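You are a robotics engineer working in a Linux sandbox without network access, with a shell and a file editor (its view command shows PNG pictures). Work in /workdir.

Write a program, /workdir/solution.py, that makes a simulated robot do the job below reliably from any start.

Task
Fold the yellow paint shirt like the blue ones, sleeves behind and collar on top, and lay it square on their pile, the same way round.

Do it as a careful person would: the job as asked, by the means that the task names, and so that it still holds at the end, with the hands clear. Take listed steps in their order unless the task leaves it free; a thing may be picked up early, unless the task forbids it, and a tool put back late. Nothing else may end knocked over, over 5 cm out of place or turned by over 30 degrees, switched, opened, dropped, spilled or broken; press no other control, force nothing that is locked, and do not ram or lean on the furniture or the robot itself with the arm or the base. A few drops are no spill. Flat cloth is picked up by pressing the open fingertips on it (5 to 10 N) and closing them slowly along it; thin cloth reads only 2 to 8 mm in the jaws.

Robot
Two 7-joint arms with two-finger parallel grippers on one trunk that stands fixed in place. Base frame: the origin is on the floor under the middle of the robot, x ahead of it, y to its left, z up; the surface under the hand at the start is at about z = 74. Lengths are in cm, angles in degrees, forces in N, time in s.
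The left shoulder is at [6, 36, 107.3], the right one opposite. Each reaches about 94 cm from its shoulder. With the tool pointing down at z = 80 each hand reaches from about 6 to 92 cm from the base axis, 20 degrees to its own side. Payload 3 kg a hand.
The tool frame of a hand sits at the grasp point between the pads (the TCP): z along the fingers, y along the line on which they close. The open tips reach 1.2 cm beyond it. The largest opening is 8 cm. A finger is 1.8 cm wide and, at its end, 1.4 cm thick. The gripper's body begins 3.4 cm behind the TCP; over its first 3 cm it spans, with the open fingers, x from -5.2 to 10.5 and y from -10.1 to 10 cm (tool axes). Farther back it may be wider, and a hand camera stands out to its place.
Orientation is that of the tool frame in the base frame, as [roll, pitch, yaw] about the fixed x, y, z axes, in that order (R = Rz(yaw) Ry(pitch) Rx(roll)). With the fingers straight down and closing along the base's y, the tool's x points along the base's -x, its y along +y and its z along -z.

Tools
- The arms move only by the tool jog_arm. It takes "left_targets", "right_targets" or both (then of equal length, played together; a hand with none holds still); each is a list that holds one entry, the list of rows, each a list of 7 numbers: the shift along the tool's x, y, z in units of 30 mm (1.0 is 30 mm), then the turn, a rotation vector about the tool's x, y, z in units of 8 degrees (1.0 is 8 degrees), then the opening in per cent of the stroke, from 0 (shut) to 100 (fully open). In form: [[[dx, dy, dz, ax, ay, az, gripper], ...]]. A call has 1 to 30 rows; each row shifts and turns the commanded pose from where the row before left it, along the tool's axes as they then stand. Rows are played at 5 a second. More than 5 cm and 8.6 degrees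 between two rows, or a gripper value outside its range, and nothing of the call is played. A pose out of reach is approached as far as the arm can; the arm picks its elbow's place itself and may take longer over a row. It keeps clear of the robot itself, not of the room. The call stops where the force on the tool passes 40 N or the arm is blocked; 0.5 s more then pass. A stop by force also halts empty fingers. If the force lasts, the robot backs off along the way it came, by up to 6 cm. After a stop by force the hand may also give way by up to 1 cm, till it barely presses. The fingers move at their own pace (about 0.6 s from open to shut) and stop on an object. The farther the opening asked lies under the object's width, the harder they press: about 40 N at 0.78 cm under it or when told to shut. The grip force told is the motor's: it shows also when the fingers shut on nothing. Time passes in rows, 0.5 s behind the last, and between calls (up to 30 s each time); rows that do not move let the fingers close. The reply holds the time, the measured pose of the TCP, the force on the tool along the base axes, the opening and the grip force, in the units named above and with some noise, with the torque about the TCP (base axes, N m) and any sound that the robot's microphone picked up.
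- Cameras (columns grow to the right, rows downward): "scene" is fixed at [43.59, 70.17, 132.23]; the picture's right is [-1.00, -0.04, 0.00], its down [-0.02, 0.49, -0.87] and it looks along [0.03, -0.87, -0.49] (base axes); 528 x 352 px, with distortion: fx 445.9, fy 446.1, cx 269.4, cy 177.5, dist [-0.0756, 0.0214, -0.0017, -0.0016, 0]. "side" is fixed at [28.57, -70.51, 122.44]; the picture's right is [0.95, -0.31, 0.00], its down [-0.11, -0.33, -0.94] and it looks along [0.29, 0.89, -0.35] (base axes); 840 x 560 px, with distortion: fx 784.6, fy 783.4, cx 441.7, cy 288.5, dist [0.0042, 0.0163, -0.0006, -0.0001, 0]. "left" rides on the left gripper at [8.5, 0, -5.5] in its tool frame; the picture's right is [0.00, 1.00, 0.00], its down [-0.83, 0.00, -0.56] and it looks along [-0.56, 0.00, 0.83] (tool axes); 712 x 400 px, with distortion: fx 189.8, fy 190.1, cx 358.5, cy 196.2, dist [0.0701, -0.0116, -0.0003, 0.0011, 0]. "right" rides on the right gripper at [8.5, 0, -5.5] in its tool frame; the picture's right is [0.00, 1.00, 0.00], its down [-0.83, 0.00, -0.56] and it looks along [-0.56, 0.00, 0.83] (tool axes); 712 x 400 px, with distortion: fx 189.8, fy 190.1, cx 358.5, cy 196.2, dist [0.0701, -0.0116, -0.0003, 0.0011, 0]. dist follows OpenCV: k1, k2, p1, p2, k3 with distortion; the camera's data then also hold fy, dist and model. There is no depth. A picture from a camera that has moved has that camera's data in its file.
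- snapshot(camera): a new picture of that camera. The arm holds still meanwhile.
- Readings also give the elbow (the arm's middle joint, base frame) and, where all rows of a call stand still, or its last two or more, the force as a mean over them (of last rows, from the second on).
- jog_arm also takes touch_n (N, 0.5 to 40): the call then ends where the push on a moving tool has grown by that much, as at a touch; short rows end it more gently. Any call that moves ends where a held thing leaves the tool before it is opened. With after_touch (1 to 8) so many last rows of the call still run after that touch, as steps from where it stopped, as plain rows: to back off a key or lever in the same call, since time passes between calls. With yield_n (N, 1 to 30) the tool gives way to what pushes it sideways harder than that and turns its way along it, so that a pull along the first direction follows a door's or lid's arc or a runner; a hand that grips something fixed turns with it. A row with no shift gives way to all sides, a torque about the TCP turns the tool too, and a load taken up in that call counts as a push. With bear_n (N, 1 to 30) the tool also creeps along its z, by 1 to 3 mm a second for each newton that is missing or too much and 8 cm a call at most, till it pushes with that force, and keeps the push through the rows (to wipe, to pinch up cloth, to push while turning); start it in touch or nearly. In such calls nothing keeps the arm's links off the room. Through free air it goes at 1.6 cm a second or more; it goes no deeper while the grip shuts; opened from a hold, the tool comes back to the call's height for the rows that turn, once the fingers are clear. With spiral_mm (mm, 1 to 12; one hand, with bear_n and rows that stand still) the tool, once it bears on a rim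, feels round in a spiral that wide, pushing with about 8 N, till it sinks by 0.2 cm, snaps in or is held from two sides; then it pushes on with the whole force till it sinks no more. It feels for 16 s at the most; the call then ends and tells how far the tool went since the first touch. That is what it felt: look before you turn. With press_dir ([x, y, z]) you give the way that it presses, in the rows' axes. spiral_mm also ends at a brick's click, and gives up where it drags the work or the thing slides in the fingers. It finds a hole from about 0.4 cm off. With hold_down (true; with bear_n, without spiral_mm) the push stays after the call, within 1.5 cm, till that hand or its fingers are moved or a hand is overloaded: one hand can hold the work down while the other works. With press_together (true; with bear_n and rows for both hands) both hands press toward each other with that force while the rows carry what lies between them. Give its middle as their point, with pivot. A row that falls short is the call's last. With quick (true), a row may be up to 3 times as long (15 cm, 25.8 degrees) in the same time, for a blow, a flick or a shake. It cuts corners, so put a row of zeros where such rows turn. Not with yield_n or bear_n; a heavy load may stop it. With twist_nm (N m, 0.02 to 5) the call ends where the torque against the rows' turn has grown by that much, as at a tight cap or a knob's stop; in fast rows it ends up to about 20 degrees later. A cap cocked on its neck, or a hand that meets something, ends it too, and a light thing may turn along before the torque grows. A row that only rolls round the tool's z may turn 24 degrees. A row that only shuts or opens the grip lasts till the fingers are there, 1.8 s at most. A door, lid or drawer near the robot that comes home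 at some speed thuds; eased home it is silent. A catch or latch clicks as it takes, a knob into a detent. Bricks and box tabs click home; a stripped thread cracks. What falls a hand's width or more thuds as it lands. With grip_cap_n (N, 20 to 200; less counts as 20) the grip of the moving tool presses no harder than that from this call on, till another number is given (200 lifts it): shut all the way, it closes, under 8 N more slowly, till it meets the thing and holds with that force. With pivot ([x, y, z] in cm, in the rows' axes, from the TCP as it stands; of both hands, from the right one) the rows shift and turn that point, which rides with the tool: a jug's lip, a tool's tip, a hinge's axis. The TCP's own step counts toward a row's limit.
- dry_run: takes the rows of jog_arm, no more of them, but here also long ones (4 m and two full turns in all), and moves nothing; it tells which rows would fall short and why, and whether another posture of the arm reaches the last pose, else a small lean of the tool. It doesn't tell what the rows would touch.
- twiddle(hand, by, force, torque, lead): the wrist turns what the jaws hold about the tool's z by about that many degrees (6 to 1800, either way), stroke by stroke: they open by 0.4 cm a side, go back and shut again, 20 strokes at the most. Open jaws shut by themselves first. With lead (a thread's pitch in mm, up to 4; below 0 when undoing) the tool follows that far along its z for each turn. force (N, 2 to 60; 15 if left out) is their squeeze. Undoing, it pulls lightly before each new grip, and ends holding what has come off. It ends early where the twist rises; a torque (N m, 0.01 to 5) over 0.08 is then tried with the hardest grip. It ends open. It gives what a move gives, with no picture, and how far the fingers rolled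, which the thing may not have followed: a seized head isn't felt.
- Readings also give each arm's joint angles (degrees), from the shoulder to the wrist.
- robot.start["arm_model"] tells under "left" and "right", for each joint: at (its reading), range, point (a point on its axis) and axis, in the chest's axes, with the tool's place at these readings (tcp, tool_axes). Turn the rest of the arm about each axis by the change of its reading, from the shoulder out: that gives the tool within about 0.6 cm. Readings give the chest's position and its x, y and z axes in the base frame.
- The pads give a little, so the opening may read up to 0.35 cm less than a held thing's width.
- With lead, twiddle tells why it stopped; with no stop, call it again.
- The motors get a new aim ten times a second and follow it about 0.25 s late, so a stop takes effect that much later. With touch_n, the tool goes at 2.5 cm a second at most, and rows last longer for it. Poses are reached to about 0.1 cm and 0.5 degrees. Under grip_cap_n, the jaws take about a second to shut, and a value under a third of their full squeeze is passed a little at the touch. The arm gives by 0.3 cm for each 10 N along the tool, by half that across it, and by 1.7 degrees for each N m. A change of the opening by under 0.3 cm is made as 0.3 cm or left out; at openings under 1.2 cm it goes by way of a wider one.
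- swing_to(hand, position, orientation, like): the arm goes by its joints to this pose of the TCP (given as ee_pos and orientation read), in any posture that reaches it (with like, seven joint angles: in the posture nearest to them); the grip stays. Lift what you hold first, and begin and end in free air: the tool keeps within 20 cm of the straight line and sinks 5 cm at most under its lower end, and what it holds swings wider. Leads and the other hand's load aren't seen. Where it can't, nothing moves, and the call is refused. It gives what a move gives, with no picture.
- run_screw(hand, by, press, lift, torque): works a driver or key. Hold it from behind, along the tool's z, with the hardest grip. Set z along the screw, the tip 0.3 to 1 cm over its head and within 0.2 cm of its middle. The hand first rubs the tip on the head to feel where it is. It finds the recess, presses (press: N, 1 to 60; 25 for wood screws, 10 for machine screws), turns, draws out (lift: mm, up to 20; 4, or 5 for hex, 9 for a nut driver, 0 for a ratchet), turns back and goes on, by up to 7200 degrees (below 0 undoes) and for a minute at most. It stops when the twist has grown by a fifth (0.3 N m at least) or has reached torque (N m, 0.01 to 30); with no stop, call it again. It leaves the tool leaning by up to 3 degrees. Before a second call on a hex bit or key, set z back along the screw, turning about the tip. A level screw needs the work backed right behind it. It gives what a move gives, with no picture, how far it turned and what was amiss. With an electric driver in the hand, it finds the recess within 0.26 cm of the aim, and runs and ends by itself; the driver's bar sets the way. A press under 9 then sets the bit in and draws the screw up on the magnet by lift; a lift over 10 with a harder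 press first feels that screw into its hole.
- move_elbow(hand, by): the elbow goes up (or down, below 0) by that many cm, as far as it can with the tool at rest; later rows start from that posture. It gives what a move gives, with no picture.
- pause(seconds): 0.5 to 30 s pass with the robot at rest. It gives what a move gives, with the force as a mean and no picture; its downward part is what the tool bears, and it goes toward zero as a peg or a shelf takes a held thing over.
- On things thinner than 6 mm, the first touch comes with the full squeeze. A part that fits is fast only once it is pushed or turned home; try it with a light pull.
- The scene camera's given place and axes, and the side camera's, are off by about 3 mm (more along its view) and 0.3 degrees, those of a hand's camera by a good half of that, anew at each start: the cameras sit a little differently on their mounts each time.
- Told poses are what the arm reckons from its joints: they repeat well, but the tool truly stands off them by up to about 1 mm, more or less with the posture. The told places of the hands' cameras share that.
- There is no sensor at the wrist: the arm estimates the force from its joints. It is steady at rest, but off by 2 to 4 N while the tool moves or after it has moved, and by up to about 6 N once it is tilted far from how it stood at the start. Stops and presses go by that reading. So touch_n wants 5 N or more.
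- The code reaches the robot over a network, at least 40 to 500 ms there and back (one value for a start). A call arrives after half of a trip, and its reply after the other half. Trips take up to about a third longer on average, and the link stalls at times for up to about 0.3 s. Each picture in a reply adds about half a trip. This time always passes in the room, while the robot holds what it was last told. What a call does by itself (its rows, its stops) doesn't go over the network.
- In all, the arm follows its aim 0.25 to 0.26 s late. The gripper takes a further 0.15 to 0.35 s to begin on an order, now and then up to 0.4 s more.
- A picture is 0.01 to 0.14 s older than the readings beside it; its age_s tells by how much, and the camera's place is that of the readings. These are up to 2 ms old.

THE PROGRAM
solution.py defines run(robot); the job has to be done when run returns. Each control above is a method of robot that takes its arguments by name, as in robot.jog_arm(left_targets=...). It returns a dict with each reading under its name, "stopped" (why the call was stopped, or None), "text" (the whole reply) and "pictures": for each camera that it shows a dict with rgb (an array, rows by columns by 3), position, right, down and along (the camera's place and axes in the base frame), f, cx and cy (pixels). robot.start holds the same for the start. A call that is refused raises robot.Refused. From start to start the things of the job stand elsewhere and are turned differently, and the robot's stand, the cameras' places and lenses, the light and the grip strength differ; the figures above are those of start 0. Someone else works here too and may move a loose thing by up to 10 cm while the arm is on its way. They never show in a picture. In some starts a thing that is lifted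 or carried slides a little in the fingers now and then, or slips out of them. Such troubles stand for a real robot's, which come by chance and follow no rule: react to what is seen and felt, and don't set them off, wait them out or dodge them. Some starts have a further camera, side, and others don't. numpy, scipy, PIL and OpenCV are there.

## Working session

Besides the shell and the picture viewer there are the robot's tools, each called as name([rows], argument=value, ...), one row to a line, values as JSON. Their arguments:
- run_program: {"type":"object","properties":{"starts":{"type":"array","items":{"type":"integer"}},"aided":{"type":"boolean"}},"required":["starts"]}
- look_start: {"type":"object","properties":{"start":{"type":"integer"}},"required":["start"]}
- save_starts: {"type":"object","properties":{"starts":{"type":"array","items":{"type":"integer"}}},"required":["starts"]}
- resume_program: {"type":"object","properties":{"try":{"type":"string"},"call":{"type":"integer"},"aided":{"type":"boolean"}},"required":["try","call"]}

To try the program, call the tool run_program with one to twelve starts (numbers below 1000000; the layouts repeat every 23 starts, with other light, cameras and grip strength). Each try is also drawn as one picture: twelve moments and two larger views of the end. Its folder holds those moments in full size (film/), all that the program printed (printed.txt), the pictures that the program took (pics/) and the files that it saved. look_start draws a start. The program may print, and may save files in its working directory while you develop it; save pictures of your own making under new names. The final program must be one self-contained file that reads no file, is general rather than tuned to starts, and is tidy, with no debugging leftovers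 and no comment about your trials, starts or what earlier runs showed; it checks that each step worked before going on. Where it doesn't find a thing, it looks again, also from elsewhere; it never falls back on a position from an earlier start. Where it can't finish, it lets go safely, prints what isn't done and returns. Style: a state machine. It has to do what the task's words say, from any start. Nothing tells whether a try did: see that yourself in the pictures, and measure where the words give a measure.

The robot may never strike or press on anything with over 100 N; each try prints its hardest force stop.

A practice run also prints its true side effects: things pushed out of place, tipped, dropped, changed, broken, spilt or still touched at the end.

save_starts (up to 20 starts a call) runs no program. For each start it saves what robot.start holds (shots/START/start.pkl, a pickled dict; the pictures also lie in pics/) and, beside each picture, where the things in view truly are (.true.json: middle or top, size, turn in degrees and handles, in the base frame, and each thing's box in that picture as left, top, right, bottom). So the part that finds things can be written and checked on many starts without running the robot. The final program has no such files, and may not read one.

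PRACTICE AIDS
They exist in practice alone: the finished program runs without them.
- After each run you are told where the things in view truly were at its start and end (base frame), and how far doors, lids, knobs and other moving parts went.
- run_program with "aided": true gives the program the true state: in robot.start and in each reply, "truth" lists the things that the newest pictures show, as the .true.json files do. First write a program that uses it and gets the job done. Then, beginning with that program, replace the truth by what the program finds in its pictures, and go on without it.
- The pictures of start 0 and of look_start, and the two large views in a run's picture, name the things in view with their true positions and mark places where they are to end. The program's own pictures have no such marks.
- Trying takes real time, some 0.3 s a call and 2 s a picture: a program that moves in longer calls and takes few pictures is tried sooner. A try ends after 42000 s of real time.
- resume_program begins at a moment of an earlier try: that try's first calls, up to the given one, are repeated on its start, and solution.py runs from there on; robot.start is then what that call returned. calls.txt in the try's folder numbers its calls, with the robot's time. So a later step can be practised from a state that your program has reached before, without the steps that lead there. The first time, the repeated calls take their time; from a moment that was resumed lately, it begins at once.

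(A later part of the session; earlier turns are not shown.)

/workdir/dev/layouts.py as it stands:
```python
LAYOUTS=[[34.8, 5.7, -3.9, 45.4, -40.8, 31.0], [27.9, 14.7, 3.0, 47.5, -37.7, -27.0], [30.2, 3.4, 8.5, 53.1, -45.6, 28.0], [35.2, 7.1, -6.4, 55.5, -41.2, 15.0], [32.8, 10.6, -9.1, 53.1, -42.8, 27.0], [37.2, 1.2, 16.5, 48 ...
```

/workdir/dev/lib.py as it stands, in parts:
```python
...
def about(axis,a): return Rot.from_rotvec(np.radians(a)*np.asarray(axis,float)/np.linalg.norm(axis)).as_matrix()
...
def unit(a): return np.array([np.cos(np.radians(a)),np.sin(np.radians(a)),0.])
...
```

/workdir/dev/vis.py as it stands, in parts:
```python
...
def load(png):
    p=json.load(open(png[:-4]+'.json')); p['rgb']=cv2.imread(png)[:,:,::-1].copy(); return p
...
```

View /workdir/dev/m1.png

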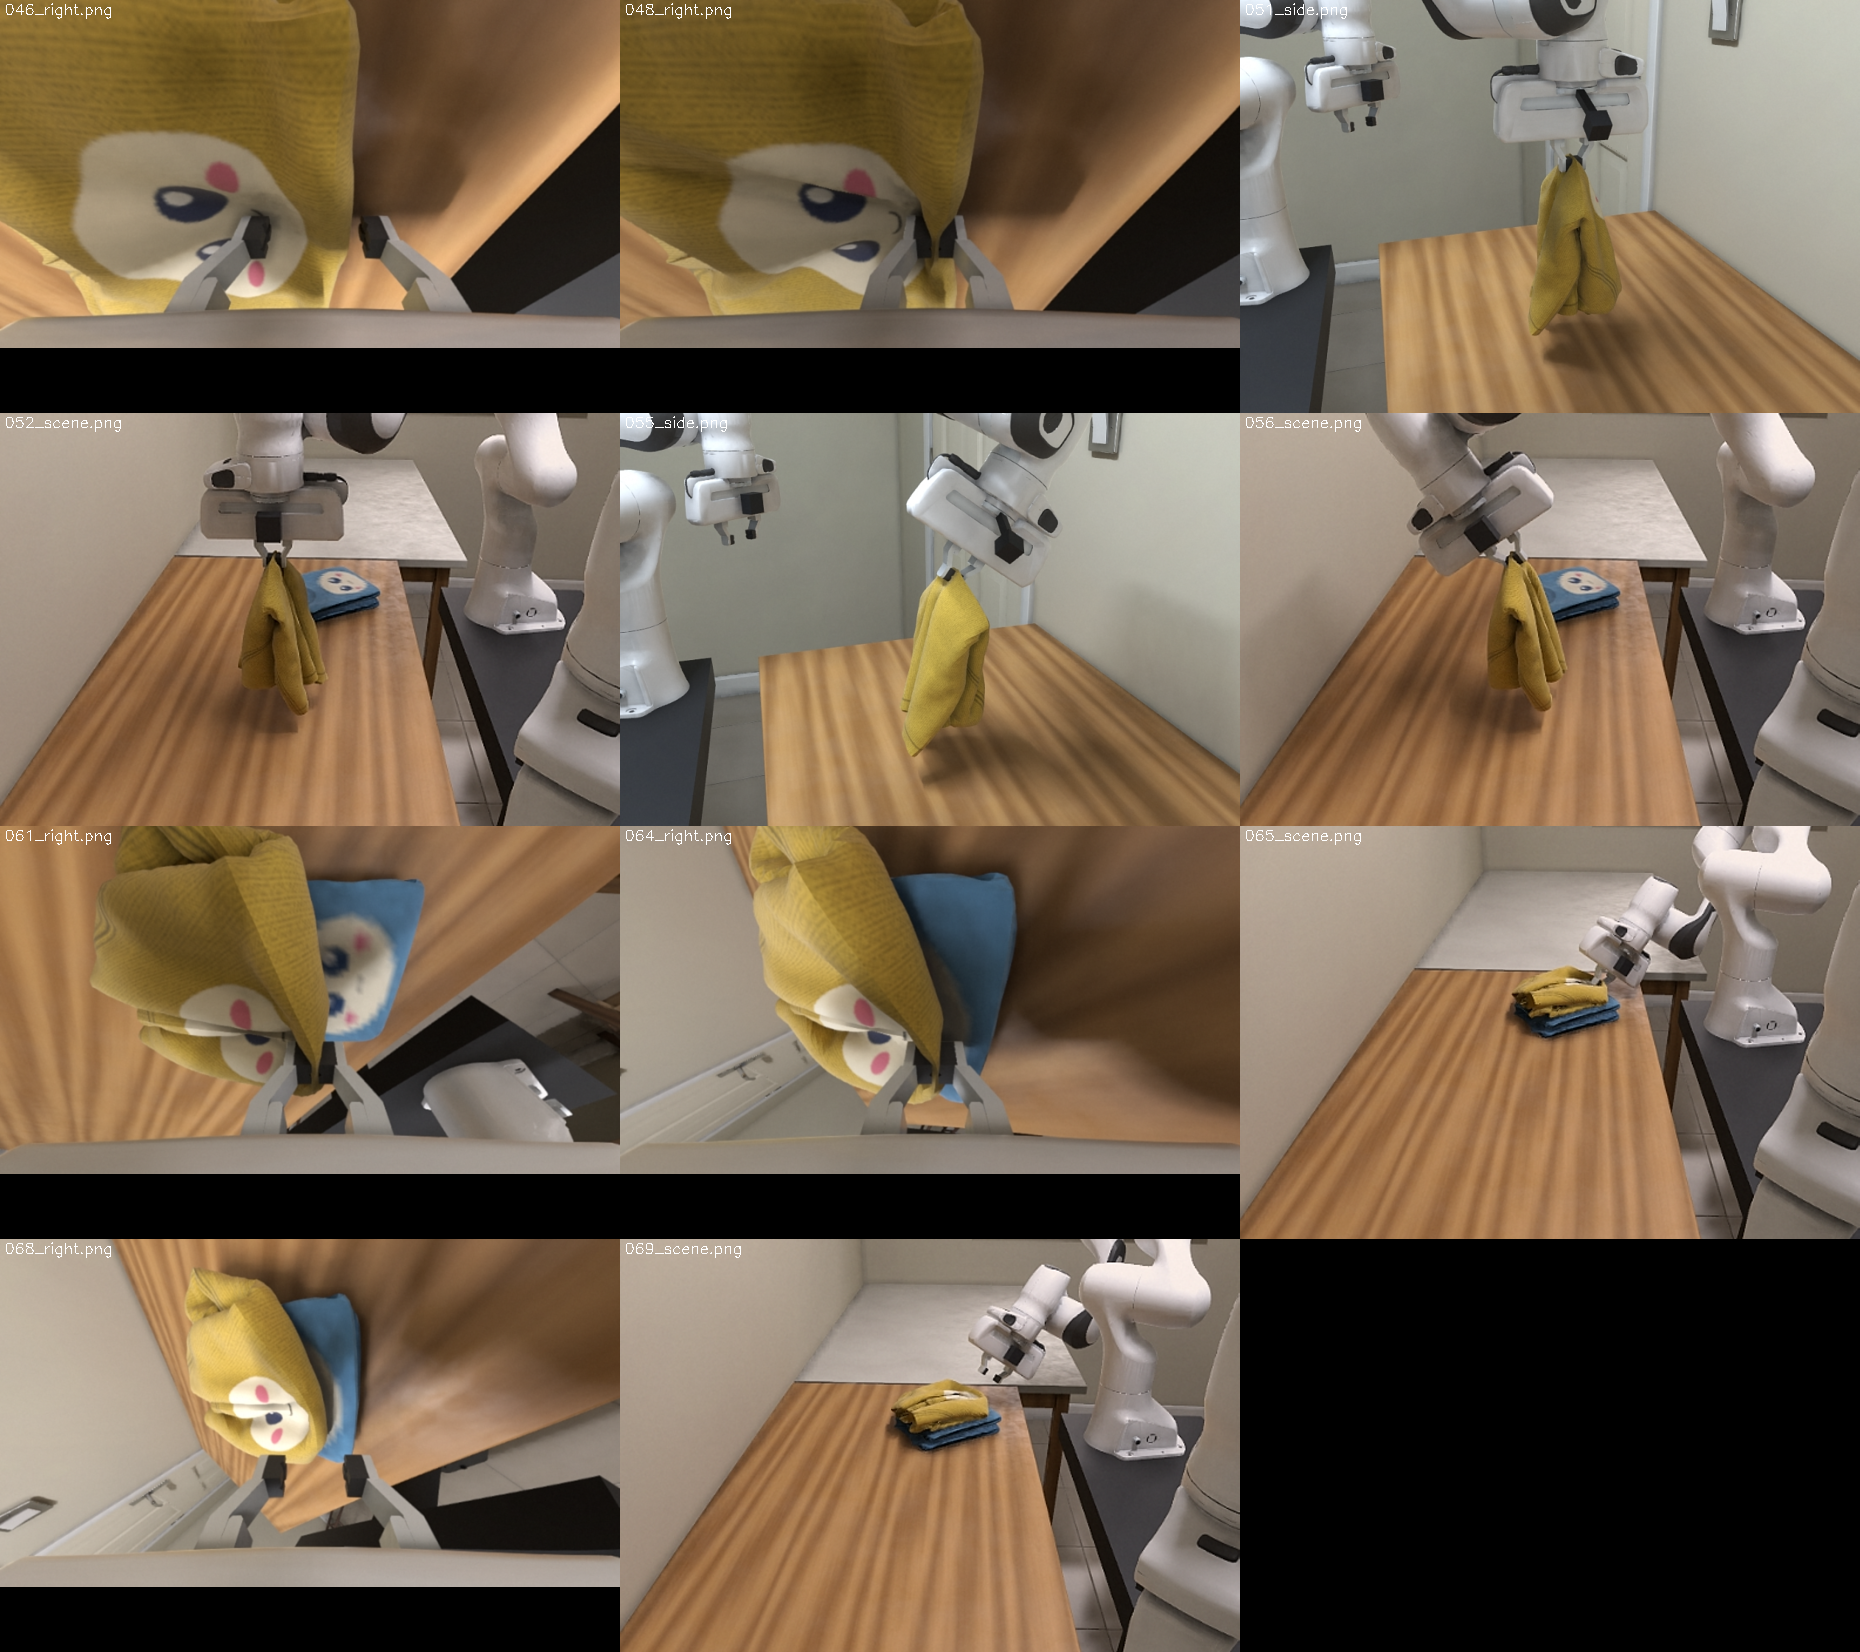

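View /workdir/runs/007_start0/film.png

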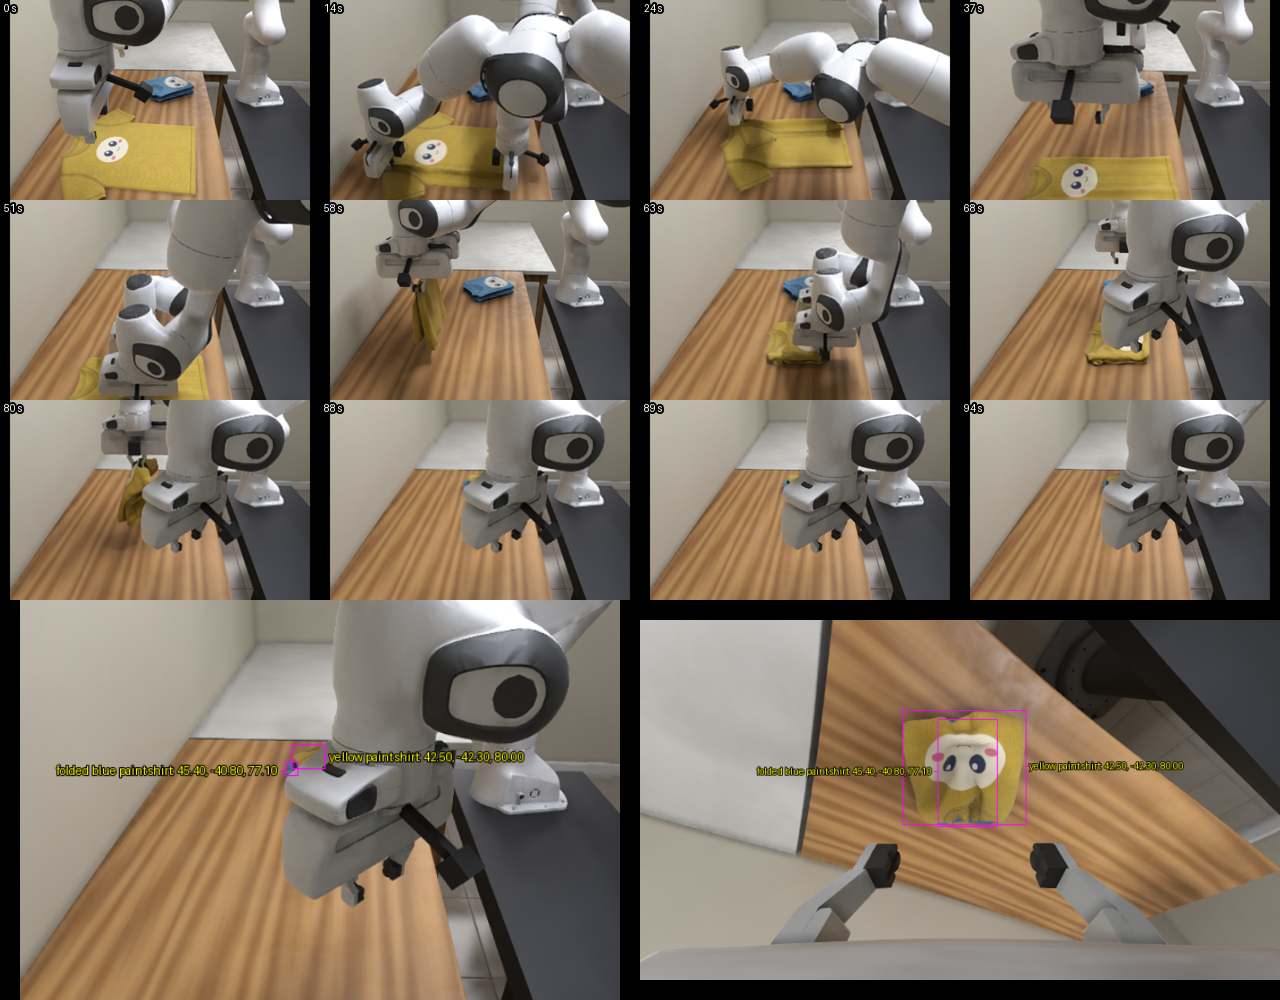

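```bash
cd /workdir; cat dev/e3.py; grep -l "reach" runs/*/printed.txt; grep -h -i "reach\|short" runs/*/printed.txt | cut -c1-420 | head -40; python3 -c "
import pickle
s=pickle.load(open('shots/0/start.pkl','rb'))
print(s.keys())
import pprint; pprint.pprint(s['arm_model'],width=200)
"
```

```text
def dry(A,ways,tag):
    args={}
    for h in ways[0]:
        p,R=A.pos(h),A.rot(h); rows=[]
        for w in ways:
            q,Q=np.asarray(w[h][0],float),w[h][1]
            rows.append([*map(float,R.T@(q-p)/3),*map(float,Rot.from_matrix(R.T@Q).as_rotvec(degrees=True)/8),50.]); p,R=q,Q
        args[h+'_targets']=[rows]
    try:
        r=A.robot.dry_run(**args); print(tag,':',r['text'][:600].replace('\n',' / '),flush=True); return r
    except A.robot.Refused as e: print(tag,'refused',e)
def run(robot):
    A=Arms(robot); half=18.75
    A.path([{'left':([55,25,100],down(-90)),'right':([40,-15,100],down(0))}],tag='go')
    def bar(c,a): return {'left':(np.array(c)+half*unit(a),down(a-180)),'right':(np.array(c)-half*unit(a),down(a))}
    r=dry(A,[bar([50,6,90],0)],'first'); print({k:v for k,v in r.items() if k!='text'})
    for i,(hx,hy,th,*_) in enumerate(LAYOUTS):
        for s in (1,-1):
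            c=np.array([hx,hy,0])+20.75*unit(th)+s*9.8*unit(th+90)
            dry(A,[bar(c+90*Z,th),bar(c+75.5*Z,th),bar(c+100*Z,th)],f'L{i} s{s} c{c[:2].round()} th{th}')
    for a in (0,10,20):
        for y in (28,24,20,16,-10,-14,-18):
            dry(A,[bar([50,6,95],a),bar([50,y,95],a),bar([50,y,112],a),bar([50,y,77],a)],f'a{a} y{y}')
    def bar2(c,a,w): return {'left':(np.array(c)+w*unit(a+90),down(a-90)),'right':(np.array(c)-w*unit(a+90),down(a+90))}
    for a in (0,15,30,45,-30):
        for w in (7.5,6.5):
            dry(A,[bar2([50,5,95],0,15),bar2([50,5,95],a,w),bar2([50,5,76],a,w),bar2([50,5,102],a,w)],f'pair a{a} w{w}')
    for i,(*_,px,py,pa) in enumerate(LAYOUTS):
        c=np.array([px,py,0])
        dry(A,[bar2([50,5,103],0,15),bar2([50,0,103],0,7.5),bar2(c+10*unit(pa)+102*Z,pa,7.5),bar2(c+90*Z,pa,7.5),bar2(c-9*unit(pa)+81*Z,pa,7.5)],f'pile {i}')
runs/005_start0/printed.txt
first : every row is in reach
{'stopped': None, 'every row is in reach': '', 'truth': [{'name': 'yellow paint shirt', 'centre': [57.9, 4.1, 74.2], 'corners': [[33.7, -11.0, 74.2], [67.6, -21.9, 74.3], [71.1, 28.5, 74.3], [35.9, 22.3, 74.2]], 'top_z': 74.8, 'own_corners': [[35.9, 22.3, 74.2], [33.7, -11.0, 74.2], [67.6, -21.9, 74.3], [71.1, 28.5, 74.3]], 'lies_open': 1.0, 'neck': [78.1, 2.7, 74.2]}, {'name': 'folded blue paint shirt', 'centre': [4
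L0 s1 c[56. 14.] th-3.9 : every row is in reach
L0 s-1 c[55. -5.] th-3.9 : left hand would fall short: row 3 (row 3: the arm is stretched; short by 2.3 cm and 0.0 degrees; no clear posture reaches the last pose from here; it does with the tool turned by [-2.0, -30.0, 0.0] degrees about the base axes)
L1 s1 c[48. 26.] th3.0 : every row is in reach
L1 s-1 c[49.  6.] th3.0 : every row is in reach
L2 s1 c[49. 16.] th8.5 : every row is in reach
L2 s-1 c[52. -3.] th8.5 : every row is in reach
L3 s1 c[57. 15.] th-6.4 : every row is in reach
L3 s-1 c[55. -5.] th-6.4 : left hand would fall short: row 3 (row 3: the arm is stretched; short by 1.3 cm and 0.0 degrees; no clear posture reaches the last pose from here; it does with the tool turned by [-3.0, -30.0, 0.0] degrees about the base axes)
L4 s1 c[55. 17.] th-9.1 : every row is in reach
L4 s-1 c[52. -2.] th-9.1 : every row is in reach
L5 s1 c[54. 16.] th16.5 : every row is in reach
L5 s-1 c[60. -2.] th16.5 : every row is in reach
L6 s1 c[48. 10.] th-1.8 : every row is in reach
L6 s-1 c[47. -9.] th-1.8 : every row is in reach
L7 s1 c[53. 19.] th21.3 : every row is in reach
L7 s-1 c[60.  0.] th21.3 : every row is in reach
L8 s1 c[55. 16.] th-9.7 : every row is in reach
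L8 s-1 c[52. -4.] th-9.7 : every row is in reach
L9 s1 c[57. 23.] th-19.4 : every row is in reach
L9 s-1 c[51.  4.] th-19.4 : every row is in reach
L10 s1 c[49.  2.] th-1.5 : every row is in reach
L10 s-1 c[ 49. -18.] th-1.5 : left hand would fall short: row 1, 2, 3 (row 1: the arm is stretched; short by 1.4 cm and 3.0 degrees; no clear posture reaches the last pose from here; it does with the tool turned by [-22.0, -21.0, 0.0] degrees about the base axes)
L11 s1 c[54. 17.] th-12.4 : every row is in reach
L11 s-1 c[50. -3.] th-12.4 : every row is in reach
L12 s1 c[52. 14.] th-5.4 : every row is in reach
L12 s-1 c[51. -6.] th-5.4 : every row is in reach
L13 s1 c[50. 13.] th1.8 : every row is in reach
L13 s-1 c[50. -6.] th1.8 : every row is in reach
L14 s1 c[50. 12.] th-1.0 : every row is in reach
L14 s-1 c[50. -7.] th-1.0 : every row is in reach
L15 s1 c[52. 10.] th0.9 : every row is in reach
L15 s-1 c[52. -9.] th0.9 : every row is in reach
L16 s1 c[48. 11.] th1.9 : every row is in reach
L16 s-1 c[49. -8.] th1.9 : every row is in reach
L17 s1 c[51. 25.] th0.2 : every row is in reach
L17 s-1 c[51.  5.] th0.2 : every row is in reach
L18 s1 c[55. 11.] th-9.9 : every row is in reach
L18 s-1 c[51. -9.] th-9.9 : every row is in reach
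dict_keys(['stopped', 'text', 't', 'left_ee_pos', 'left_orientation', 'left_ft_force', 'left_wrist_torque', 'left_finger_gap', 'left_gripper_force', 'left_joint angles', 'left_elbow', 'right_ee_pos', 'right_orientation', 'right_ft_force', 'right_wrist_torque', 'right_finger_gap', 'right_gripper_force', 'right_joint angles', 'right_elbow', 'chest position', 'chest axes', 'pictures', 'arm_model'])
{'left': {'at': [4.97, -3.13, 1.23, 126.64, 0.08, 56.49, 6.19],
          'axis': [[0.0, 0.0, -1.0], [0.0866, 0.9962, 0.0], [0.0544, -0.0047, -0.9985], [0.1079, 0.9942, 0.0012], [-0.829, 0.0893, 0.552], [0.1071, 0.9942, 0.0], [-0.0001, 0.0, 1.0]],
          'point': [[6.0, 36.0, 0.0], [6.0, 36.0, 0.0], [4.28, 36.15, 31.55], [12.47, 35.26, 32.0], [48.83, 31.33, 17.68], [48.83, 31.33, 17.68], [57.58, 30.39, 6.98]],
          'range': [[-164.0, 164.0], [-99.0, 99.0], [-164.0, 164.0], [6.0, 174.0], [-164.0, 164.0], [-33.0, 179.0], [-209.0, 119.0]],
          'slides': [False, False, False, False, False, False, False],
          'tcp': [57.58, 30.39, -3.02],
          'tool_axes': [[-1.0, -0.0007, -0.0001], [-0.0007, 1.0, 0.0], [0.0001, 0.0, -1.0]]},
 'right': {'at': [4.63, 9.42, 3.81, 118.83, -0.79, 51.74, 8.85],
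           'axis': [[0.0, 0.0, 1.0], [-0.0807, 0.9967, 0.0], [0.1632, 0.0132, 0.9865], [-0.1458, 0.9893, 0.0109], [0.7761, 0.1212, -0.6188], [-0.1543, 0.988, 0.0], [0.0004, 0.0001, -1.0]],
           'point': [[6.0, -36.0, 0.0], [6.0, -36.0, 0.0], [11.16, -35.58, 31.17], [19.21, -34.38, 29.83], [54.07, -29.05, 12.54], [54.07, -29.05, 12.54], [62.77, -27.69, 1.85]],
           'range': [[-164.0, 164.0], [-99.0, 99.0], [-164.0, 164.0], [6.0, 174.0], [-164.0, 164.0], [-33.0, 179.0], [-209.0, 119.0]],
           'slides': [False, False, False, False, False, False, False],
           'tcp': [62.77, -27.69, -8.15],
           'tool_axes': [[-1.0, -0.0004, -0.0004], [-0.0004, 1.0, 0.0001], [0.0004, 0.0001, -1.0]]}}
```

```bash
cd /workdir; cut -c1-330 runs/007_start0/printed.txt; cat runs/007_start0/calls.txt | cut -c1-150
```

```text
above 5.8  | l [74.9, 12.8, 76.1] y-4.0 Fz-0.5 g4.0 | r [37.4, 15.2, 76.0] y176.2 Fz-0.8 g4.0
bear 7.2  | l [74.9, 12.7, 75.5] y-4.0 Fz7.6 g4.0 | r [37.4, 15.4, 75.5] y176.2 Fz8.0 g4.0
close 14.0  | l [74.9, 12.7, 75.5] y-4.1 Fz6.1 g0.52 | r [37.4, 15.4, 75.5] y176.3 Fz7.0 g0.46
hang 18.3  | l [68.3, 27.7, 110.8] y3.3 Fz-0.8 g0.49 | r [30.8, 25.9, 110.7] y-177.0 Fz-0.1 g0.46
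lay 24.1  | l [70.4, -9.8, 77.4] y3.1 Fz0.3 g0.49 | r [32.8, -11.9, 77.5] y-177.0 Fz-0.8 g0.46
  T centre=[53.6, -0.3, 74.6] corners=[[29.8, 11.3, 74.2], [31.0, -12.3, 76.3], [74.2, -9.9, 75.0], [63.8, 21.8, 74.2]] top_z=77.5 own_corners=[[30.9, -7.7, 75.8], [29.8, 11.3, 74.2], [63.8, 21.8, 74.2], [65.2, 3.5, 74.8]] neck=[73.8, -2.7, 74.2]
roll 28.2  | l [68.5, 22.9, 79.4] y3.0 Fz0.2 g0.49 | r [31.1, 21.0, 79.4] y-177.1 Fz-1.3 g0.46
  T centre=[52.8, 15.5, 75.2] corners=[[29.3, 21.2, 77.8], [30.5, 5.3, 75.3], [72.7, 7.9, 74.2], [73.9, 21.2, 76.6]] top_z=79.5 own_corners=[[29.4, 19.1, 74.2], [30.2, 12.8, 74.2], [63.3, 22.8, 74.1], [64.6, 11.3, 74.7]] neck=[72.6, 16.5, 74.4]
roll 29.6  | l [68.5, 25.5, 79.5] y3.0 Fz0.0 g0.49 | r [30.9, 23.5, 79.5] y-177.1 Fz-2.2 g0.46
  T centre=[52.7, 17.5, 75.2] corners=[[29.1, 23.7, 78.0], [30.4, 6.9, 75.4], [72.2, 9.4, 74.3], [73.9, 23.7, 76.7]] top_z=79.6 own_corners=[[29.3, 21.9, 74.2], [30.1, 13.0, 74.1], [63.2, 23.4, 74.1], [64.5, 14.0, 74.6]] neck=[72.6, 19.1, 74.4]
roll 31.1  | l [68.3, 27.1, 76.6] y3.0 Fz1.1 g0.49 | r [30.8, 25.1, 76.6] y-177.1 Fz-0.1 g0.46
grip 32.5  | l [68.3, 27.1, 76.6] y3.0 Fz1.0 g2.41 | r [30.8, 25.1, 76.6] y-177.1 Fz-0.3 g2.35
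view 36.6  | l [52.0, 34.0, 108.0] y89.9 Fz-0.2 g5.31 | r [42.2, 5.0, 110.0] y-179.6 Fz-1.2 g5.16
  T centre=[52.7, 18.1, 74.6] corners=[[29.3, 26.3, 74.4], [30.4, 7.2, 74.6], [72.2, 9.7, 74.4], [70.2, 28.7, 74.8]] top_z=76.3 own_corners=[[29.5, 22.0, 74.2], [30.2, 13.0, 74.1], [63.2, 23.5, 74.1], [64.5, 14.3, 74.6]] neck=[72.5, 19.6, 74.2]
above 41.6  | l [51.1, 25.6, 76.5] y92.7 Fz0.5 g5.19 | r [51.9, 10.5, 76.4] y-87.1 Fz-1.2 g5.16
bear 43.0  | l [51.0, 25.5, 75.8] y92.7 Fz2.5 g5.19 | r [51.9, 10.6, 75.7] y-87.0 Fz8.1 g5.16
close 51.4  | l [51.1, 25.6, 75.7] y93.2 Fz7.8 g0.7 | r [52.0, 10.7, 75.6] y-87.0 Fz10.0 g0.67
lift 53.2  | l [51.1, 25.5, 85.7] y92.6 Fz-1.4 g0.67 | r [51.9, 10.4, 85.5] y-87.0 Fz-0.9 g0.67
  T centre=[51.6, 17.9, 78.0] corners=[[36.7, 27.7, 74.5], [38.1, 6.6, 74.7], [64.9, 9.3, 74.5], [63.1, 28.1, 74.5]] top_z=86.6 own_corners=[[37.0, 23.2, 74.2], [37.7, 12.4, 74.2], [54.5, 22.1, 74.1], [56.9, 13.8, 75.1]] neck=[65.1, 19.0, 74.2]
hang 58.0  | l [64.2, 7.6, 99.9] y90.5 Fz-0.5 g0.67 | r [64.0, -7.5, 100.0] y-90.1 Fz-0.7 g0.67
  T centre=[63.9, -0.1, 90.3] corners=[[60.4, 10.3, 79.6], [60.8, -10.0, 79.6], [66.7, -10.1, 80.8], [66.6, 9.9, 83.5]] top_z=100.9 own_corners=[[63.6, 8.3, 78.9], [62.8, -5.5, 79.0], [62.2, -1.5, 84.7], [66.0, -2.3, 86.3]] neck=[66.2, -0.1, 79.5]
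lay 63.1  | l [39.1, 7.5, 77.2] y89.9 Fz0.5 g0.7 | r [39.0, -7.5, 77.2] y-90.2 Fz-0.8 g0.67
  T centre=[46.3, -0.1, 75.3] corners=[[38.8, 10.0, 75.7], [38.4, -10.1, 74.9], [56.7, -10.2, 75.2], [56.2, 10.3, 75.3]] top_z=78.2 own_corners=[[56.1, 8.8, 74.4], [55.7, -6.4, 74.5], [49.5, -1.5, 74.8], [51.1, -2.3, 76.1]] neck=[57.6, -0.1, 74.2]
grip 64.8  | l [39.1, 7.5, 77.2] y89.9 Fz0.4 g2.78 | r [39.0, -7.5, 77.2] y-90.1 Fz-0.9 g2.75
view 67.8  | l [40.0, 29.9, 100.1] y134.8 Fz-0.4 g4.58 | r [46.0, -14.0, 100.2] y-89.8 Fz-0.6 g4.55
  T centre=[46.3, -0.1, 75.3] corners=[[37.3, 9.0, 76.6], [37.5, -9.5, 75.4], [56.8, -10.2, 75.2], [56.2, 10.3, 75.2]] top_z=77.6 own_corners=[[56.1, 8.8, 74.4], [55.7, -6.4, 74.5], [49.5, -1.5, 74.7], [51.2, -2.3, 76.1]] neck=[57.6, -0.1, 74.2]
above 70.6  | l [40.0, 29.9, 100.1] y134.8 Fz-0.4 g4.58 | r [39.6, -0.2, 77.4] y-89.9 Fz-0.5 g4.55
bear 72.4  | l [40.0, 29.9, 100.1] y134.8 Fz-0.3 g4.58 | r [39.7, -0.2, 75.9] y-90.1 Fz9.5 g4.44
  T centre=[46.3, -0.1, 75.2] corners=[[37.0, 8.7, 76.6], [38.1, -10.1, 74.7], [56.8, -10.2, 75.2], [56.2, 10.2, 75.4]] top_z=77.6 own_corners=[[56.1, 8.8, 74.4], [55.7, -6.4, 74.5], [49.5, -1.5, 74.7], [51.1, -2.4, 76.1]] neck=[57.6, -0.1, 74.2]
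close 74.8  | l [40.0, 29.9, 100.1] y134.8 Fz-0.4 g4.58 | r [39.8, -0.1, 75.9] y-90.3 Fz9.2 g0.64
  T centre=[45.1, 0.0, 75.2] corners=[[36.5, 8.8, 75.9], [36.8, -9.3, 75.2], [55.7, -9.6, 75.4], [54.7, 10.2, 75.5]] top_z=78.0 own_corners=[[54.7, 8.8, 74.5], [54.6, -5.9, 74.5], [48.0, -1.3, 74.7], [49.5, -2.2, 76.2]] neck=[55.9, 0.0, 74.2]
lift 77.7  | l [40.0, 29.9, 100.1] y134.8 Fz-0.9 g4.58 | r [47.4, -0.3, 91.6] y-89.8 Fz-0.8 g0.64
  T centre=[48.1, -0.3, 84.0] corners=[[41.5, -6.9, 88.9], [54.0, -9.2, 75.4], [53.3, 8.3, 76.1], [42.0, 6.2, 87.9]] top_z=92.5 own_corners=[[51.6, 5.0, 74.2], [50.8, -3.9, 74.3], [47.5, -0.8, 80.9], [50.4, -2.4, 80.5]] neck=[53.5, -1.0, 74.5]
lift 80.1  | l [40.0, 29.9, 100.1] y134.8 Fz-0.3 g4.58 | r [53.6, -0.3, 104.0] y-89.8 Fz-2.1 g0.64
  T centre=[54.1, -0.4, 96.1] corners=[[49.1, 6.9, 99.8], [48.1, -7.3, 101.0], [60.2, -8.0, 87.2], [59.6, 5.5, 88.7]] top_z=104.8 own_corners=[[55.6, 3.0, 85.6], [54.8, -2.9, 86.0], [51.8, -0.7, 93.2], [55.5, -2.1, 92.6]] neck=[56.8, -0.2, 86.1]
carry 84.1  | l [40.0, 29.9, 100.1] y134.8 Fz-0.6 g4.58 | r [56.4, -34.1, 104.0] y-59.5 Fz-2.2 g0.61
lay 88.5  | l [40.0, 29.9, 100.1] y134.8 Fz0.0 g4.58 | r [37.0, -45.8, 81.3] y-58.8 Fz-0.4 g0.61
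  T centre=[42.3, -42.4, 80.0] corners=[[31.3, -40.0, 78.9], [41.0, -54.0, 78.6], [55.5, -43.8, 78.4], [47.0, -30.7, 80.7]] top_z=82.8 own_corners=[[48.5, -34.2, 78.7], [50.2, -39.2, 79.3], [44.9, -40.6, 79.9], [46.7, -42.8, 81.4]] neck=[50.4, -36.8, 80.4]
grip 90.2  | l [40.0, 29.9, 100.1] y134.8 Fz0.1 g4.58 | r [37.0, -45.8, 81.3] y-58.9 Fz-1.0 g3.22
view 93.6  | l [40.0, 29.9, 100.1] y134.8 Fz-0.5 g4.58 | r [38.6, -44.9, 99.9] y-148.8 Fz-0.2 g8.0
  T centre=[42.5, -42.3, 80.0] corners=[[31.3, -39.9, 78.9], [41.0, -54.0, 78.5], [56.2, -43.2, 78.9], [47.1, -30.4, 79.6]] top_z=82.9 own_corners=[[48.8, -34.0, 78.7], [50.7, -39.2, 79.1], [45.0, -40.5, 79.8], [47.1, -42.5, 81.4]] neck=[50.5, -36.5, 79.7]
1 5.8 s jog_arm
2 7.2 s jog_arm
3 14.0 s jog_arm
4 18.3 s jog_arm
5 24.1 s jog_arm
6 24.2 s snapshot
7 24.4 s snapshot
8 28.2 s jog_arm
9 28.3 s snapshot
10 28.5 s snapshot
11 29.6 s jog_arm
12 29.6 s snapshot
13 29.8 s snapshot
14 31.1 s jog_arm
15 32.5 s jog_arm
16 36.6 s jog_arm
17 36.6 s snapshot
18 36.8 s snapshot
19 41.6 s jog_arm
20 43.0 s jog_arm
21 51.4 s jog_arm
22 53.2 s jog_arm
23 53.3 s snapshot
24 53.5 s snapshot
25 58.0 s jog_arm
26 58.1 s snapshot
27 58.2 s snapshot
28 58.4 s snapshot
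29 63.1 s jog_arm
30 63.1 s snapshot
31 63.3 s snapshot
32 64.8 s jog_arm
33 67.8 s jog_arm
34 67.8 s snapshot
35 68.0 s snapshot
36 68.2 s snapshot
37 68.3 s snapshot
38 70.6 s jog_arm
39 72.4 s jog_arm
40 72.5 s snapshot
41 74.8 s jog_arm
42 74.9 s snapshot
43 77.7 s jog_arm
44 77.8 s snapshot
45 78.0 s snapshot
46 80.1 s jog_arm
47 80.2 s snapshot
48 80.3 s snapshot
49 80.5 s snapshot
50 84.1 s jog_arm
51 88.5 s jog_arm
52 88.6 s snapshot
53 88.7 s snapshot
54 90.2 s jog_arm
55 93.6 s jog_arm
56 93.7 s snapshot
57 93.9 s snapshot
```

```bash
cd /workdir; grep -h "^pair\|^pile\|^a[0-9]" runs/005_start0/printed.txt | cut -c1-520 | head -60
```

```text
a0 y28 : every row is in reach
a0 y24 : every row is in reach
a0 y20 : every row is in reach
a0 y16 : every row is in reach
a0 y-10 : left hand would fall short: row 3 (row 3: the arm is stretched; short by 4.8 cm and 0.0 degrees; another posture of the arm reaches the last pose)
a0 y-14 : left hand would fall short: row 3, 4 (row 3: the arm is stretched; short by 16.0 cm and 0.0 degrees; another posture of the arm reaches the last pose)
a0 y-18 : left hand would fall short: row 2, 3, 4 (row 2: the arm is stretched; short by 4.0 cm and 0.0 degrees; no clear posture reaches the last pose from here)
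a10 y28 : every row is in reach
a10 y24 : every row is in reach
a10 y20 : every row is in reach
a10 y16 : every row is in reach
a10 y-10 : every row is in reach
a10 y-14 : left hand would fall short: row 3 (row 3: the arm is stretched; short by 5.4 cm and 0.0 degrees; another posture of the arm reaches the last pose)
a10 y-18 : left hand would fall short: row 2, 3, 4 (row 2: the arm is stretched; short by 0.4 cm and 0.0 degrees; no clear posture reaches the last pose from here; it does with the tool turned by [-17.0, -25.0, 0.0] degrees about the base axes)
a20 y28 : every row is in reach
a20 y24 : every row is in reach
a20 y20 : every row is in reach
a20 y16 : every row is in reach
a20 y-10 : every row is in reach
a20 y-14 : every row is in reach
a20 y-18 : left hand would fall short: row 3 (row 3: the arm is stretched; short by 4.9 cm and 0.0 degrees; another posture of the arm reaches the last pose)
pair a0 w7.5 : every row is in reach
pair a0 w6.5 : every row is in reach
pair a15 w7.5 : every row is in reach
pair a15 w6.5 : every row is in reach
pair a30 w7.5 : every row is in reach
pair a30 w6.5 : every row is in reach
pair a45 w7.5 : every row is in reach
pair a45 w6.5 : left hand would fall short: row 2, 3 (row 2: the arm would meet the other arm; short by 0.8 cm and 3.0 degrees; another posture of the arm reaches the last pose)
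pair a-30 w7.5 : every row is in reach
pair a-30 w6.5 : every row is in reach
pile 0 : left hand would fall short: row 5 (row 5: the arm would meet the other arm; short by 1.2 cm and 0.0 degrees; another posture of the arm reaches the last pose) / right hand would fall short: row 5 (row 5: the arm would meet the other arm; short by 3.3 cm and 0.0 degrees; another posture of the arm reaches the last pose)
pile 1 : left hand would fall short: row 3, 4 (row 3: the arm would meet the other arm; short by 17.5 cm and 11.0 degrees; no clear posture reaches the last pose from here; it does with the tool turned by [9.0, -29.0, 0.0] degrees about the base axes)
pile 2 : left hand would fall short: row 3, 4, 5 (row 3: the arm would meet the other arm; short by 20.7 cm and 13.0 degrees; no clear posture reaches the last pose from here)
pile 3 : left hand would fall short: row 3, 4, 5 (row 3: the arm would meet the other arm; short by 14.4 cm and 5.0 degrees; no clear posture reaches the last pose from here)
pile 4 : left hand would fall short: row 3, 4, 5 (row 3: the arm would meet the other arm; short by 18.4 cm and 12.0 degrees; no clear posture reaches the last pose from here)
pile 5 : left hand would fall short: row 3, 4 (row 3: the arm would meet the other arm; short by 15.4 cm and 10.0 degrees; no clear posture reaches the last pose from here; it does with the tool turned by [9.0, -29.0, 0.0] degrees about the base axes)
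pile 6 : left hand would fall short: row 3, 4, 5 (row 3: the arm would meet the other arm; short by 11.3 cm and 1.0 degrees; another posture of the arm reaches the last pose)
pile 7 : left hand would fall short: row 3, 4, 5 (row 3: the arm would meet the other arm; short by 13.0 cm and 9.0 degrees; no clear posture reaches the last pose from here; it does with the tool turned by [-5.0, -14.0, 0.0] degrees about the base axes)
pile 8 : left hand would fall short: row 3, 4, 5 (row 3: the arm is stretched; short by 13.2 cm and 1.0 degrees; no clear posture reaches the last pose from here)
pile 9 : left hand would fall short: row 3, 4 (row 3: the arm would meet the other arm; short by 9.9 cm and 0.0 degrees; no clear posture reaches the last pose from here; it does with the tool turned by [0.0, -15.0, 0.0] degrees about the base axes)
pile 10 : left hand would fall short: row 3, 4, 5 (row 3: the arm would meet the other arm; short by 17.7 cm and 2.0 degrees; no clear posture reaches the last pose from here; it does with the tool turned by [-23.0, -19.0, 0.0] degrees about the base axes)
pile 11 : left hand would fall short: row 3, 4, 5 (row 3: the arm would meet the other arm; short by 20.5 cm and 4.0 degrees; no clear posture reaches the last pose from here)
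pile 12 : left hand would fall short: row 3, 4 (row 3: the arm would meet the other arm; short by 8.9 cm and 2.0 degrees; no clear posture reaches the last pose from here; it does with the tool turned by [9.0, -12.0, 0.0] degrees about the base axes)
pile 13 : left hand would fall short: row 3, 4, 5 (row 3: the arm would meet the other arm; short by 12.8 cm and 0.0 degrees; no clear posture reaches the last pose from here; it does with the tool turned by [-21.0, -22.0, 0.0] degrees about the base axes)
pile 14 : left hand would fall short: row 3, 4, 5 (row 3: the arm would meet the other arm; short by 26.3 cm and 9.0 degrees; no clear posture reaches the last pose from here)
pile 15 : left hand would fall short: row 3, 4, 5 (row 3: the arm would meet the other arm; short by 28.2 cm and 2.0 degrees; no clear posture reaches the last pose from here)
pile 16 : left hand would fall short: row 3, 4, 5 (row 3: the arm would meet the other arm; short by 17.3 cm and 12.0 degrees; no clear posture reaches the last pose from here)
pile 17 : left hand would fall short: row 3, 4, 5 (row 3: the arm would meet the other arm; short by 20.0 cm and 10.0 degrees; no clear posture reaches the last pose from here; it does with the tool turned by [11.0, -28.0, 0.0] degrees about the base axes)
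pile 18 : left hand would fall short: row 3, 4, 5 (row 3: the arm would meet the other arm; short by 14.7 cm and 4.0 degrees; no clear posture reaches the last pose from here; it does with the tool turned by [-16.0, -25.0, 0.0] degrees about the base axes)
pile 19 : left hand would fall short: row 3, 4, 5 (row 3: the arm would meet the other arm; short by 19.6 cm and 8.0 degrees; no clear posture reaches the last pose from here)
pile 20 : left hand would fall short: row 3, 4, 5 (row 3: the arm would meet the other arm; short by 11.1 cm and 5.0 degrees; another posture of the arm reaches the last pose)
pile 21 : left hand would fall short: row 3, 4, 5 (row 3: the arm would meet the other arm; short by 5.6 cm and 0.0 degrees; no clear posture reaches the last pose from here; it does with the tool turned by [1.0, -15.0, 0.0] degrees about the base axes)
pile 22 : left hand would fall short: row 3, 4, 5 (row 3: the arm would meet the other arm; short by 19.5 cm and 9.0 degrees; no clear posture reaches the last pose from here)
```

```bash
cd /workdir; cat > dev/t4.py <<'E'
exec(open('dev/lib.py').read()); exec(open('dev/layouts.py').read())
import pickle
m=pickle.load(open('shots/0/start.pkl','rb'))['arm_model']['left']
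P=np.array(m['point']); print('upper',np.linalg.norm(P[3]-P[0]),'fore',np.linalg.norm(P[4]-P[3]),'tcp-W',np.array(m['tcp'])-P[4])
S=np.array([6,36,107.3])
def need(p,z):
    # smallest wrist distance from shoulder
    c=p-20.7*z; d=c-S; dp=d-z*(d@z); e=dp/np.linalg.norm(dp)
    return np.linalg.norm(c-8.8*e-S)
def zt(a,tu,tv):
    u,v=unit(a),unit(a+90); return about(v,-tu)@about(u,-tv)@(-Z)
print(zt(0,30,0),zt(0,0,30))
for i,(*_,px,py,a) in enumerate(LAYOUTS):
    c=np.array([px,py,0]);u,v=unit(a),unit(a+90)
    p=c+9*u+7.8*v+101*Z; q=c-10*u+7.8*v+80.3*Z
    print(i,(px,py,a),'D',round(np.linalg.norm(p-S),1),[round(need(p,zt(a,tu,tv)),1) for tu,tv in ((30,0),(45,0),(30,20),(45,20),(60,20),(45,35),(60,35),(60,50))],'| end',round(np.linalg.norm(q-S),1),[round(need(q,zt(a,tu,tv)),1) for tu,tv in ((0,0),(30,0),(30,20),(40,35))])
E
python3 dev/t4.py
```

```text
upper 32.655910644169765 fore 39.27539815202387 tcp-W [  8.75  -0.94 -20.7 ]
[ 5.00000000e-01 -3.06161700e-17 -8.66025404e-01] [ 0.        -0.5       -0.8660254]
0 (45.4, -40.8, 31.0) D 78.6 [np.float64(70.8), np.float64(70.9), np.float64(63.7), np.float64(63.8), np.float64(63.9), np.float64(59.5), np.float64(59.6), np.float64(56.9)] | end 84.3 [np.float64(71.4), np.float64(74.3), np.float64(67.9), np.float64(65.2)]
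1 (47.5, -37.7, -27.0) D 88.7 [np.float64(71.9), np.float64(68.8), np.float64(69.7), np.float64(67.2), np.float64(66.2), np.float64(67.0), np.float64(66.2), np.float64(66.5)] | end 76.8 [np.float64(63.5), np.float64(56.8), np.float64(54.9), np.float64(54.4)]
2 (53.1, -45.6, 28.0) D 87.5 [np.float64(78.4), np.float64(78.0), np.float64(71.5), np.float64(71.2), np.float64(71.1), np.float64(67.4), np.float64(67.3), np.float64(65.3)] | end 90.7 [np.float64(78.1), np.float64(79.7), np.float64(73.4), np.float64(70.6)]
3 (55.5, -41.2, 15.0) D 87.9 [np.float64(75.9), np.float64(74.3), np.float64(70.0), np.float64(68.8), np.float64(67.9), np.float64(66.3), np.float64(65.8), np.float64(65.5)] | end 85.9 [np.float64(73.0), np.float64(71.7), np.float64(66.2), np.float64(63.9)]
4 (53.1, -42.8, 27.0) D 85.4 [np.float64(76.0), np.float64(75.4), np.float64(69.2), np.float64(68.7), np.float64(68.5), np.float64(65.1), np.float64(64.9), np.float64(63.1)] | end 88.1 [np.float64(75.3), np.float64(76.7), np.float64(70.4), np.float64(67.7)]
5 (48.1, -35.0, -27.0) D 87.0 [np.float64(70.0), np.float64(66.9), np.float64(67.9), np.float64(65.4), np.float64(64.5), np.float64(65.3), np.float64(64.5), np.float64(64.8)] | end 75.0 [np.float64(61.5), np.float64(54.7), np.float64(53.0), np.float64(52.5)]
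6 (43.7, -43.1, -4.0) D 86.3 [np.float64(72.3), np.float64(70.1), np.float64(67.5), np.float64(65.8), np.float64(64.7), np.float64(64.2), np.float64(63.8), np.float64(64.1)] | end 80.7 [np.float64(67.6), np.float64(64.3), np.float64(59.7), np.float64(58.2)]
7 (49.5, -37.3, 25.0) D 79.2 [np.float64(69.4), np.float64(68.7), np.float64(62.7), np.float64(62.1), np.float64(61.8), np.float64(58.6), np.float64(58.4), np.float64(56.8)] | end 81.6 [np.float64(68.5), np.float64(69.7), np.float64(63.5), np.float64(60.9)]
8 (52.9, -41.6, -3.0) D 90.3 [np.float64(75.7), np.float64(73.2), np.float64(71.3), np.float64(69.4), np.float64(68.3), np.float64(68.1), np.float64(67.8), np.float64(68.0)] | end 83.2 [np.float64(70.2), np.float64(66.1), np.float64(62.0), np.float64(60.7)]
9 (47.5, -37.7, 0.0) D 83.3 [np.float64(69.3), np.float64(67.0), np.float64(64.5), np.float64(62.7), np.float64(61.7), np.float64(61.1), np.float64(60.8), np.float64(61.1)] | end 77.9 [np.float64(64.5), np.float64(61.4), np.float64(56.8), np.float64(55.4)]
10 (43.3, -48.7, -5.0) D 91.0 [np.float64(77.2), np.float64(75.0), np.float64(72.3), np.float64(70.6), np.float64(69.5), np.float64(68.9), np.float64(68.5), np.float64(68.8)] | end 85.4 [np.float64(72.5), np.float64(69.3), np.float64(64.6), np.float64(63.0)]
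11 (50.0, -44.2, -10.0) D 92.0 [np.float64(76.8), np.float64(74.2), np.float64(72.9), np.float64(70.9), np.float64(69.8), np.float64(69.8), np.float64(69.5), np.float64(69.6)] | end 83.7 [np.float64(70.7), np.float64(65.9), np.float64(62.2), np.float64(61.2)]
12 (45.1, -36.7, -10.0) D 83.1 [np.float64(68.0), np.float64(65.3), np.float64(64.0), np.float64(61.9), np.float64(60.9), np.float64(60.9), np.float64(60.6), np.float64(60.7)] | end 75.3 [np.float64(61.8), np.float64(57.3), np.float64(53.6), np.float64(52.9)]
13 (51.4, -38.4, 1.0) D 86.0 [np.float64(71.9), np.float64(69.6), np.float64(67.2), np.float64(65.4), np.float64(64.3), np.float64(63.9), np.float64(63.5), np.float64(63.8)] | end 80.2 [np.float64(67.0), np.float64(63.6), np.float64(59.1), np.float64(57.7)]
14 (54.1, -46.3, -17.0) D 97.6 [np.float64(81.5), np.float64(78.6), np.float64(78.4), np.float64(76.2), np.float64(75.2), np.float64(75.5), np.float64(75.1), np.float64(75.1)] | end 87.0 [np.float64(74.2), np.float64(68.2), np.float64(65.4), np.float64(64.5)]
15 (60.7, -50.6, 5.0) D 100.5 [np.float64(86.9), np.float64(84.8), np.float64(81.9), np.float64(80.3), np.float64(79.3), np.float64(78.5), np.float64(78.0), np.float64(78.3)] | end 95.0 [np.float64(82.5), np.float64(79.3), np.float64(74.5), np.float64(72.6)]
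16 (53.8, -41.3, 26.0) D 84.8 [np.float64(75.0), np.float64(74.3), np.float64(68.3), np.float64(67.7), np.float64(67.4), np.float64(64.2), np.float64(64.0), np.float64(62.4)] | end 86.9 [np.float64(74.1), np.float64(75.1), np.float64(68.9), np.float64(66.2)]
17 (53.7, -36.7, -23.0) D 91.1 [np.float64(74.2), np.float64(71.1), np.float64(72.0), np.float64(69.5), np.float64(68.6), np.float64(69.3), np.float64(68.6), np.float64(68.8)] | end 79.1 [np.float64(65.8), np.float64(59.1), np.float64(57.2), np.float64(56.6)]
18 (47.0, -44.4, 13.0) D 85.8 [np.float64(74.4), np.float64(73.0), np.float64(68.2), np.float64(67.1), np.float64(66.5), np.float64(64.3), np.float64(63.9), np.float64(63.3)] | end 85.0 [np.float64(72.1), np.float64(71.5), np.float64(65.8), np.float64(63.3)]
19 (52.8, -39.5, -18.0) D 91.6 [np.float64(75.3), np.float64(72.3), np.float64(72.5), np.float64(70.2), np.float64(69.2), np.float64(69.6), np.float64(69.2), np.float64(69.2)] | end 80.8 [np.float64(67.7), np.float64(61.5), np.float64(59.0), np.float64(58.3)]
20 (42.6, -40.3, 15.0) D 79.5 [np.float64(68.8), np.float64(67.7), np.float64(62.4), np.float64(61.5), np.float64(60.9), np.float64(58.4), np.float64(58.0), np.float64(57.0)] | end 80.3 [np.float64(67.1), np.float64(67.3), np.float64(61.3), np.float64(58.8)]
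21 (42.6, -40.2, 3.0) D 81.8 [np.float64(68.9), np.float64(67.0), np.float64(63.5), np.float64(62.0), np.float64(61.0), np.float64(59.9), np.float64(59.5), np.float64(59.6)] | end 78.5 [np.float64(65.3), np.float64(63.2), np.float64(58.1), np.float64(56.2)]
22 (51.5, -39.3, -20.0) D 91.1 [np.float64(74.6), np.float64(71.6), np.float64(71.9), np.float64(69.6), np.float64(68.6), np.float64(69.1), np.float64(68.6), np.float64(68.6)] | end 80.0 [np.float64(66.8), np.float64(60.5), np.float64(58.2), np.float64(57.5)]
```

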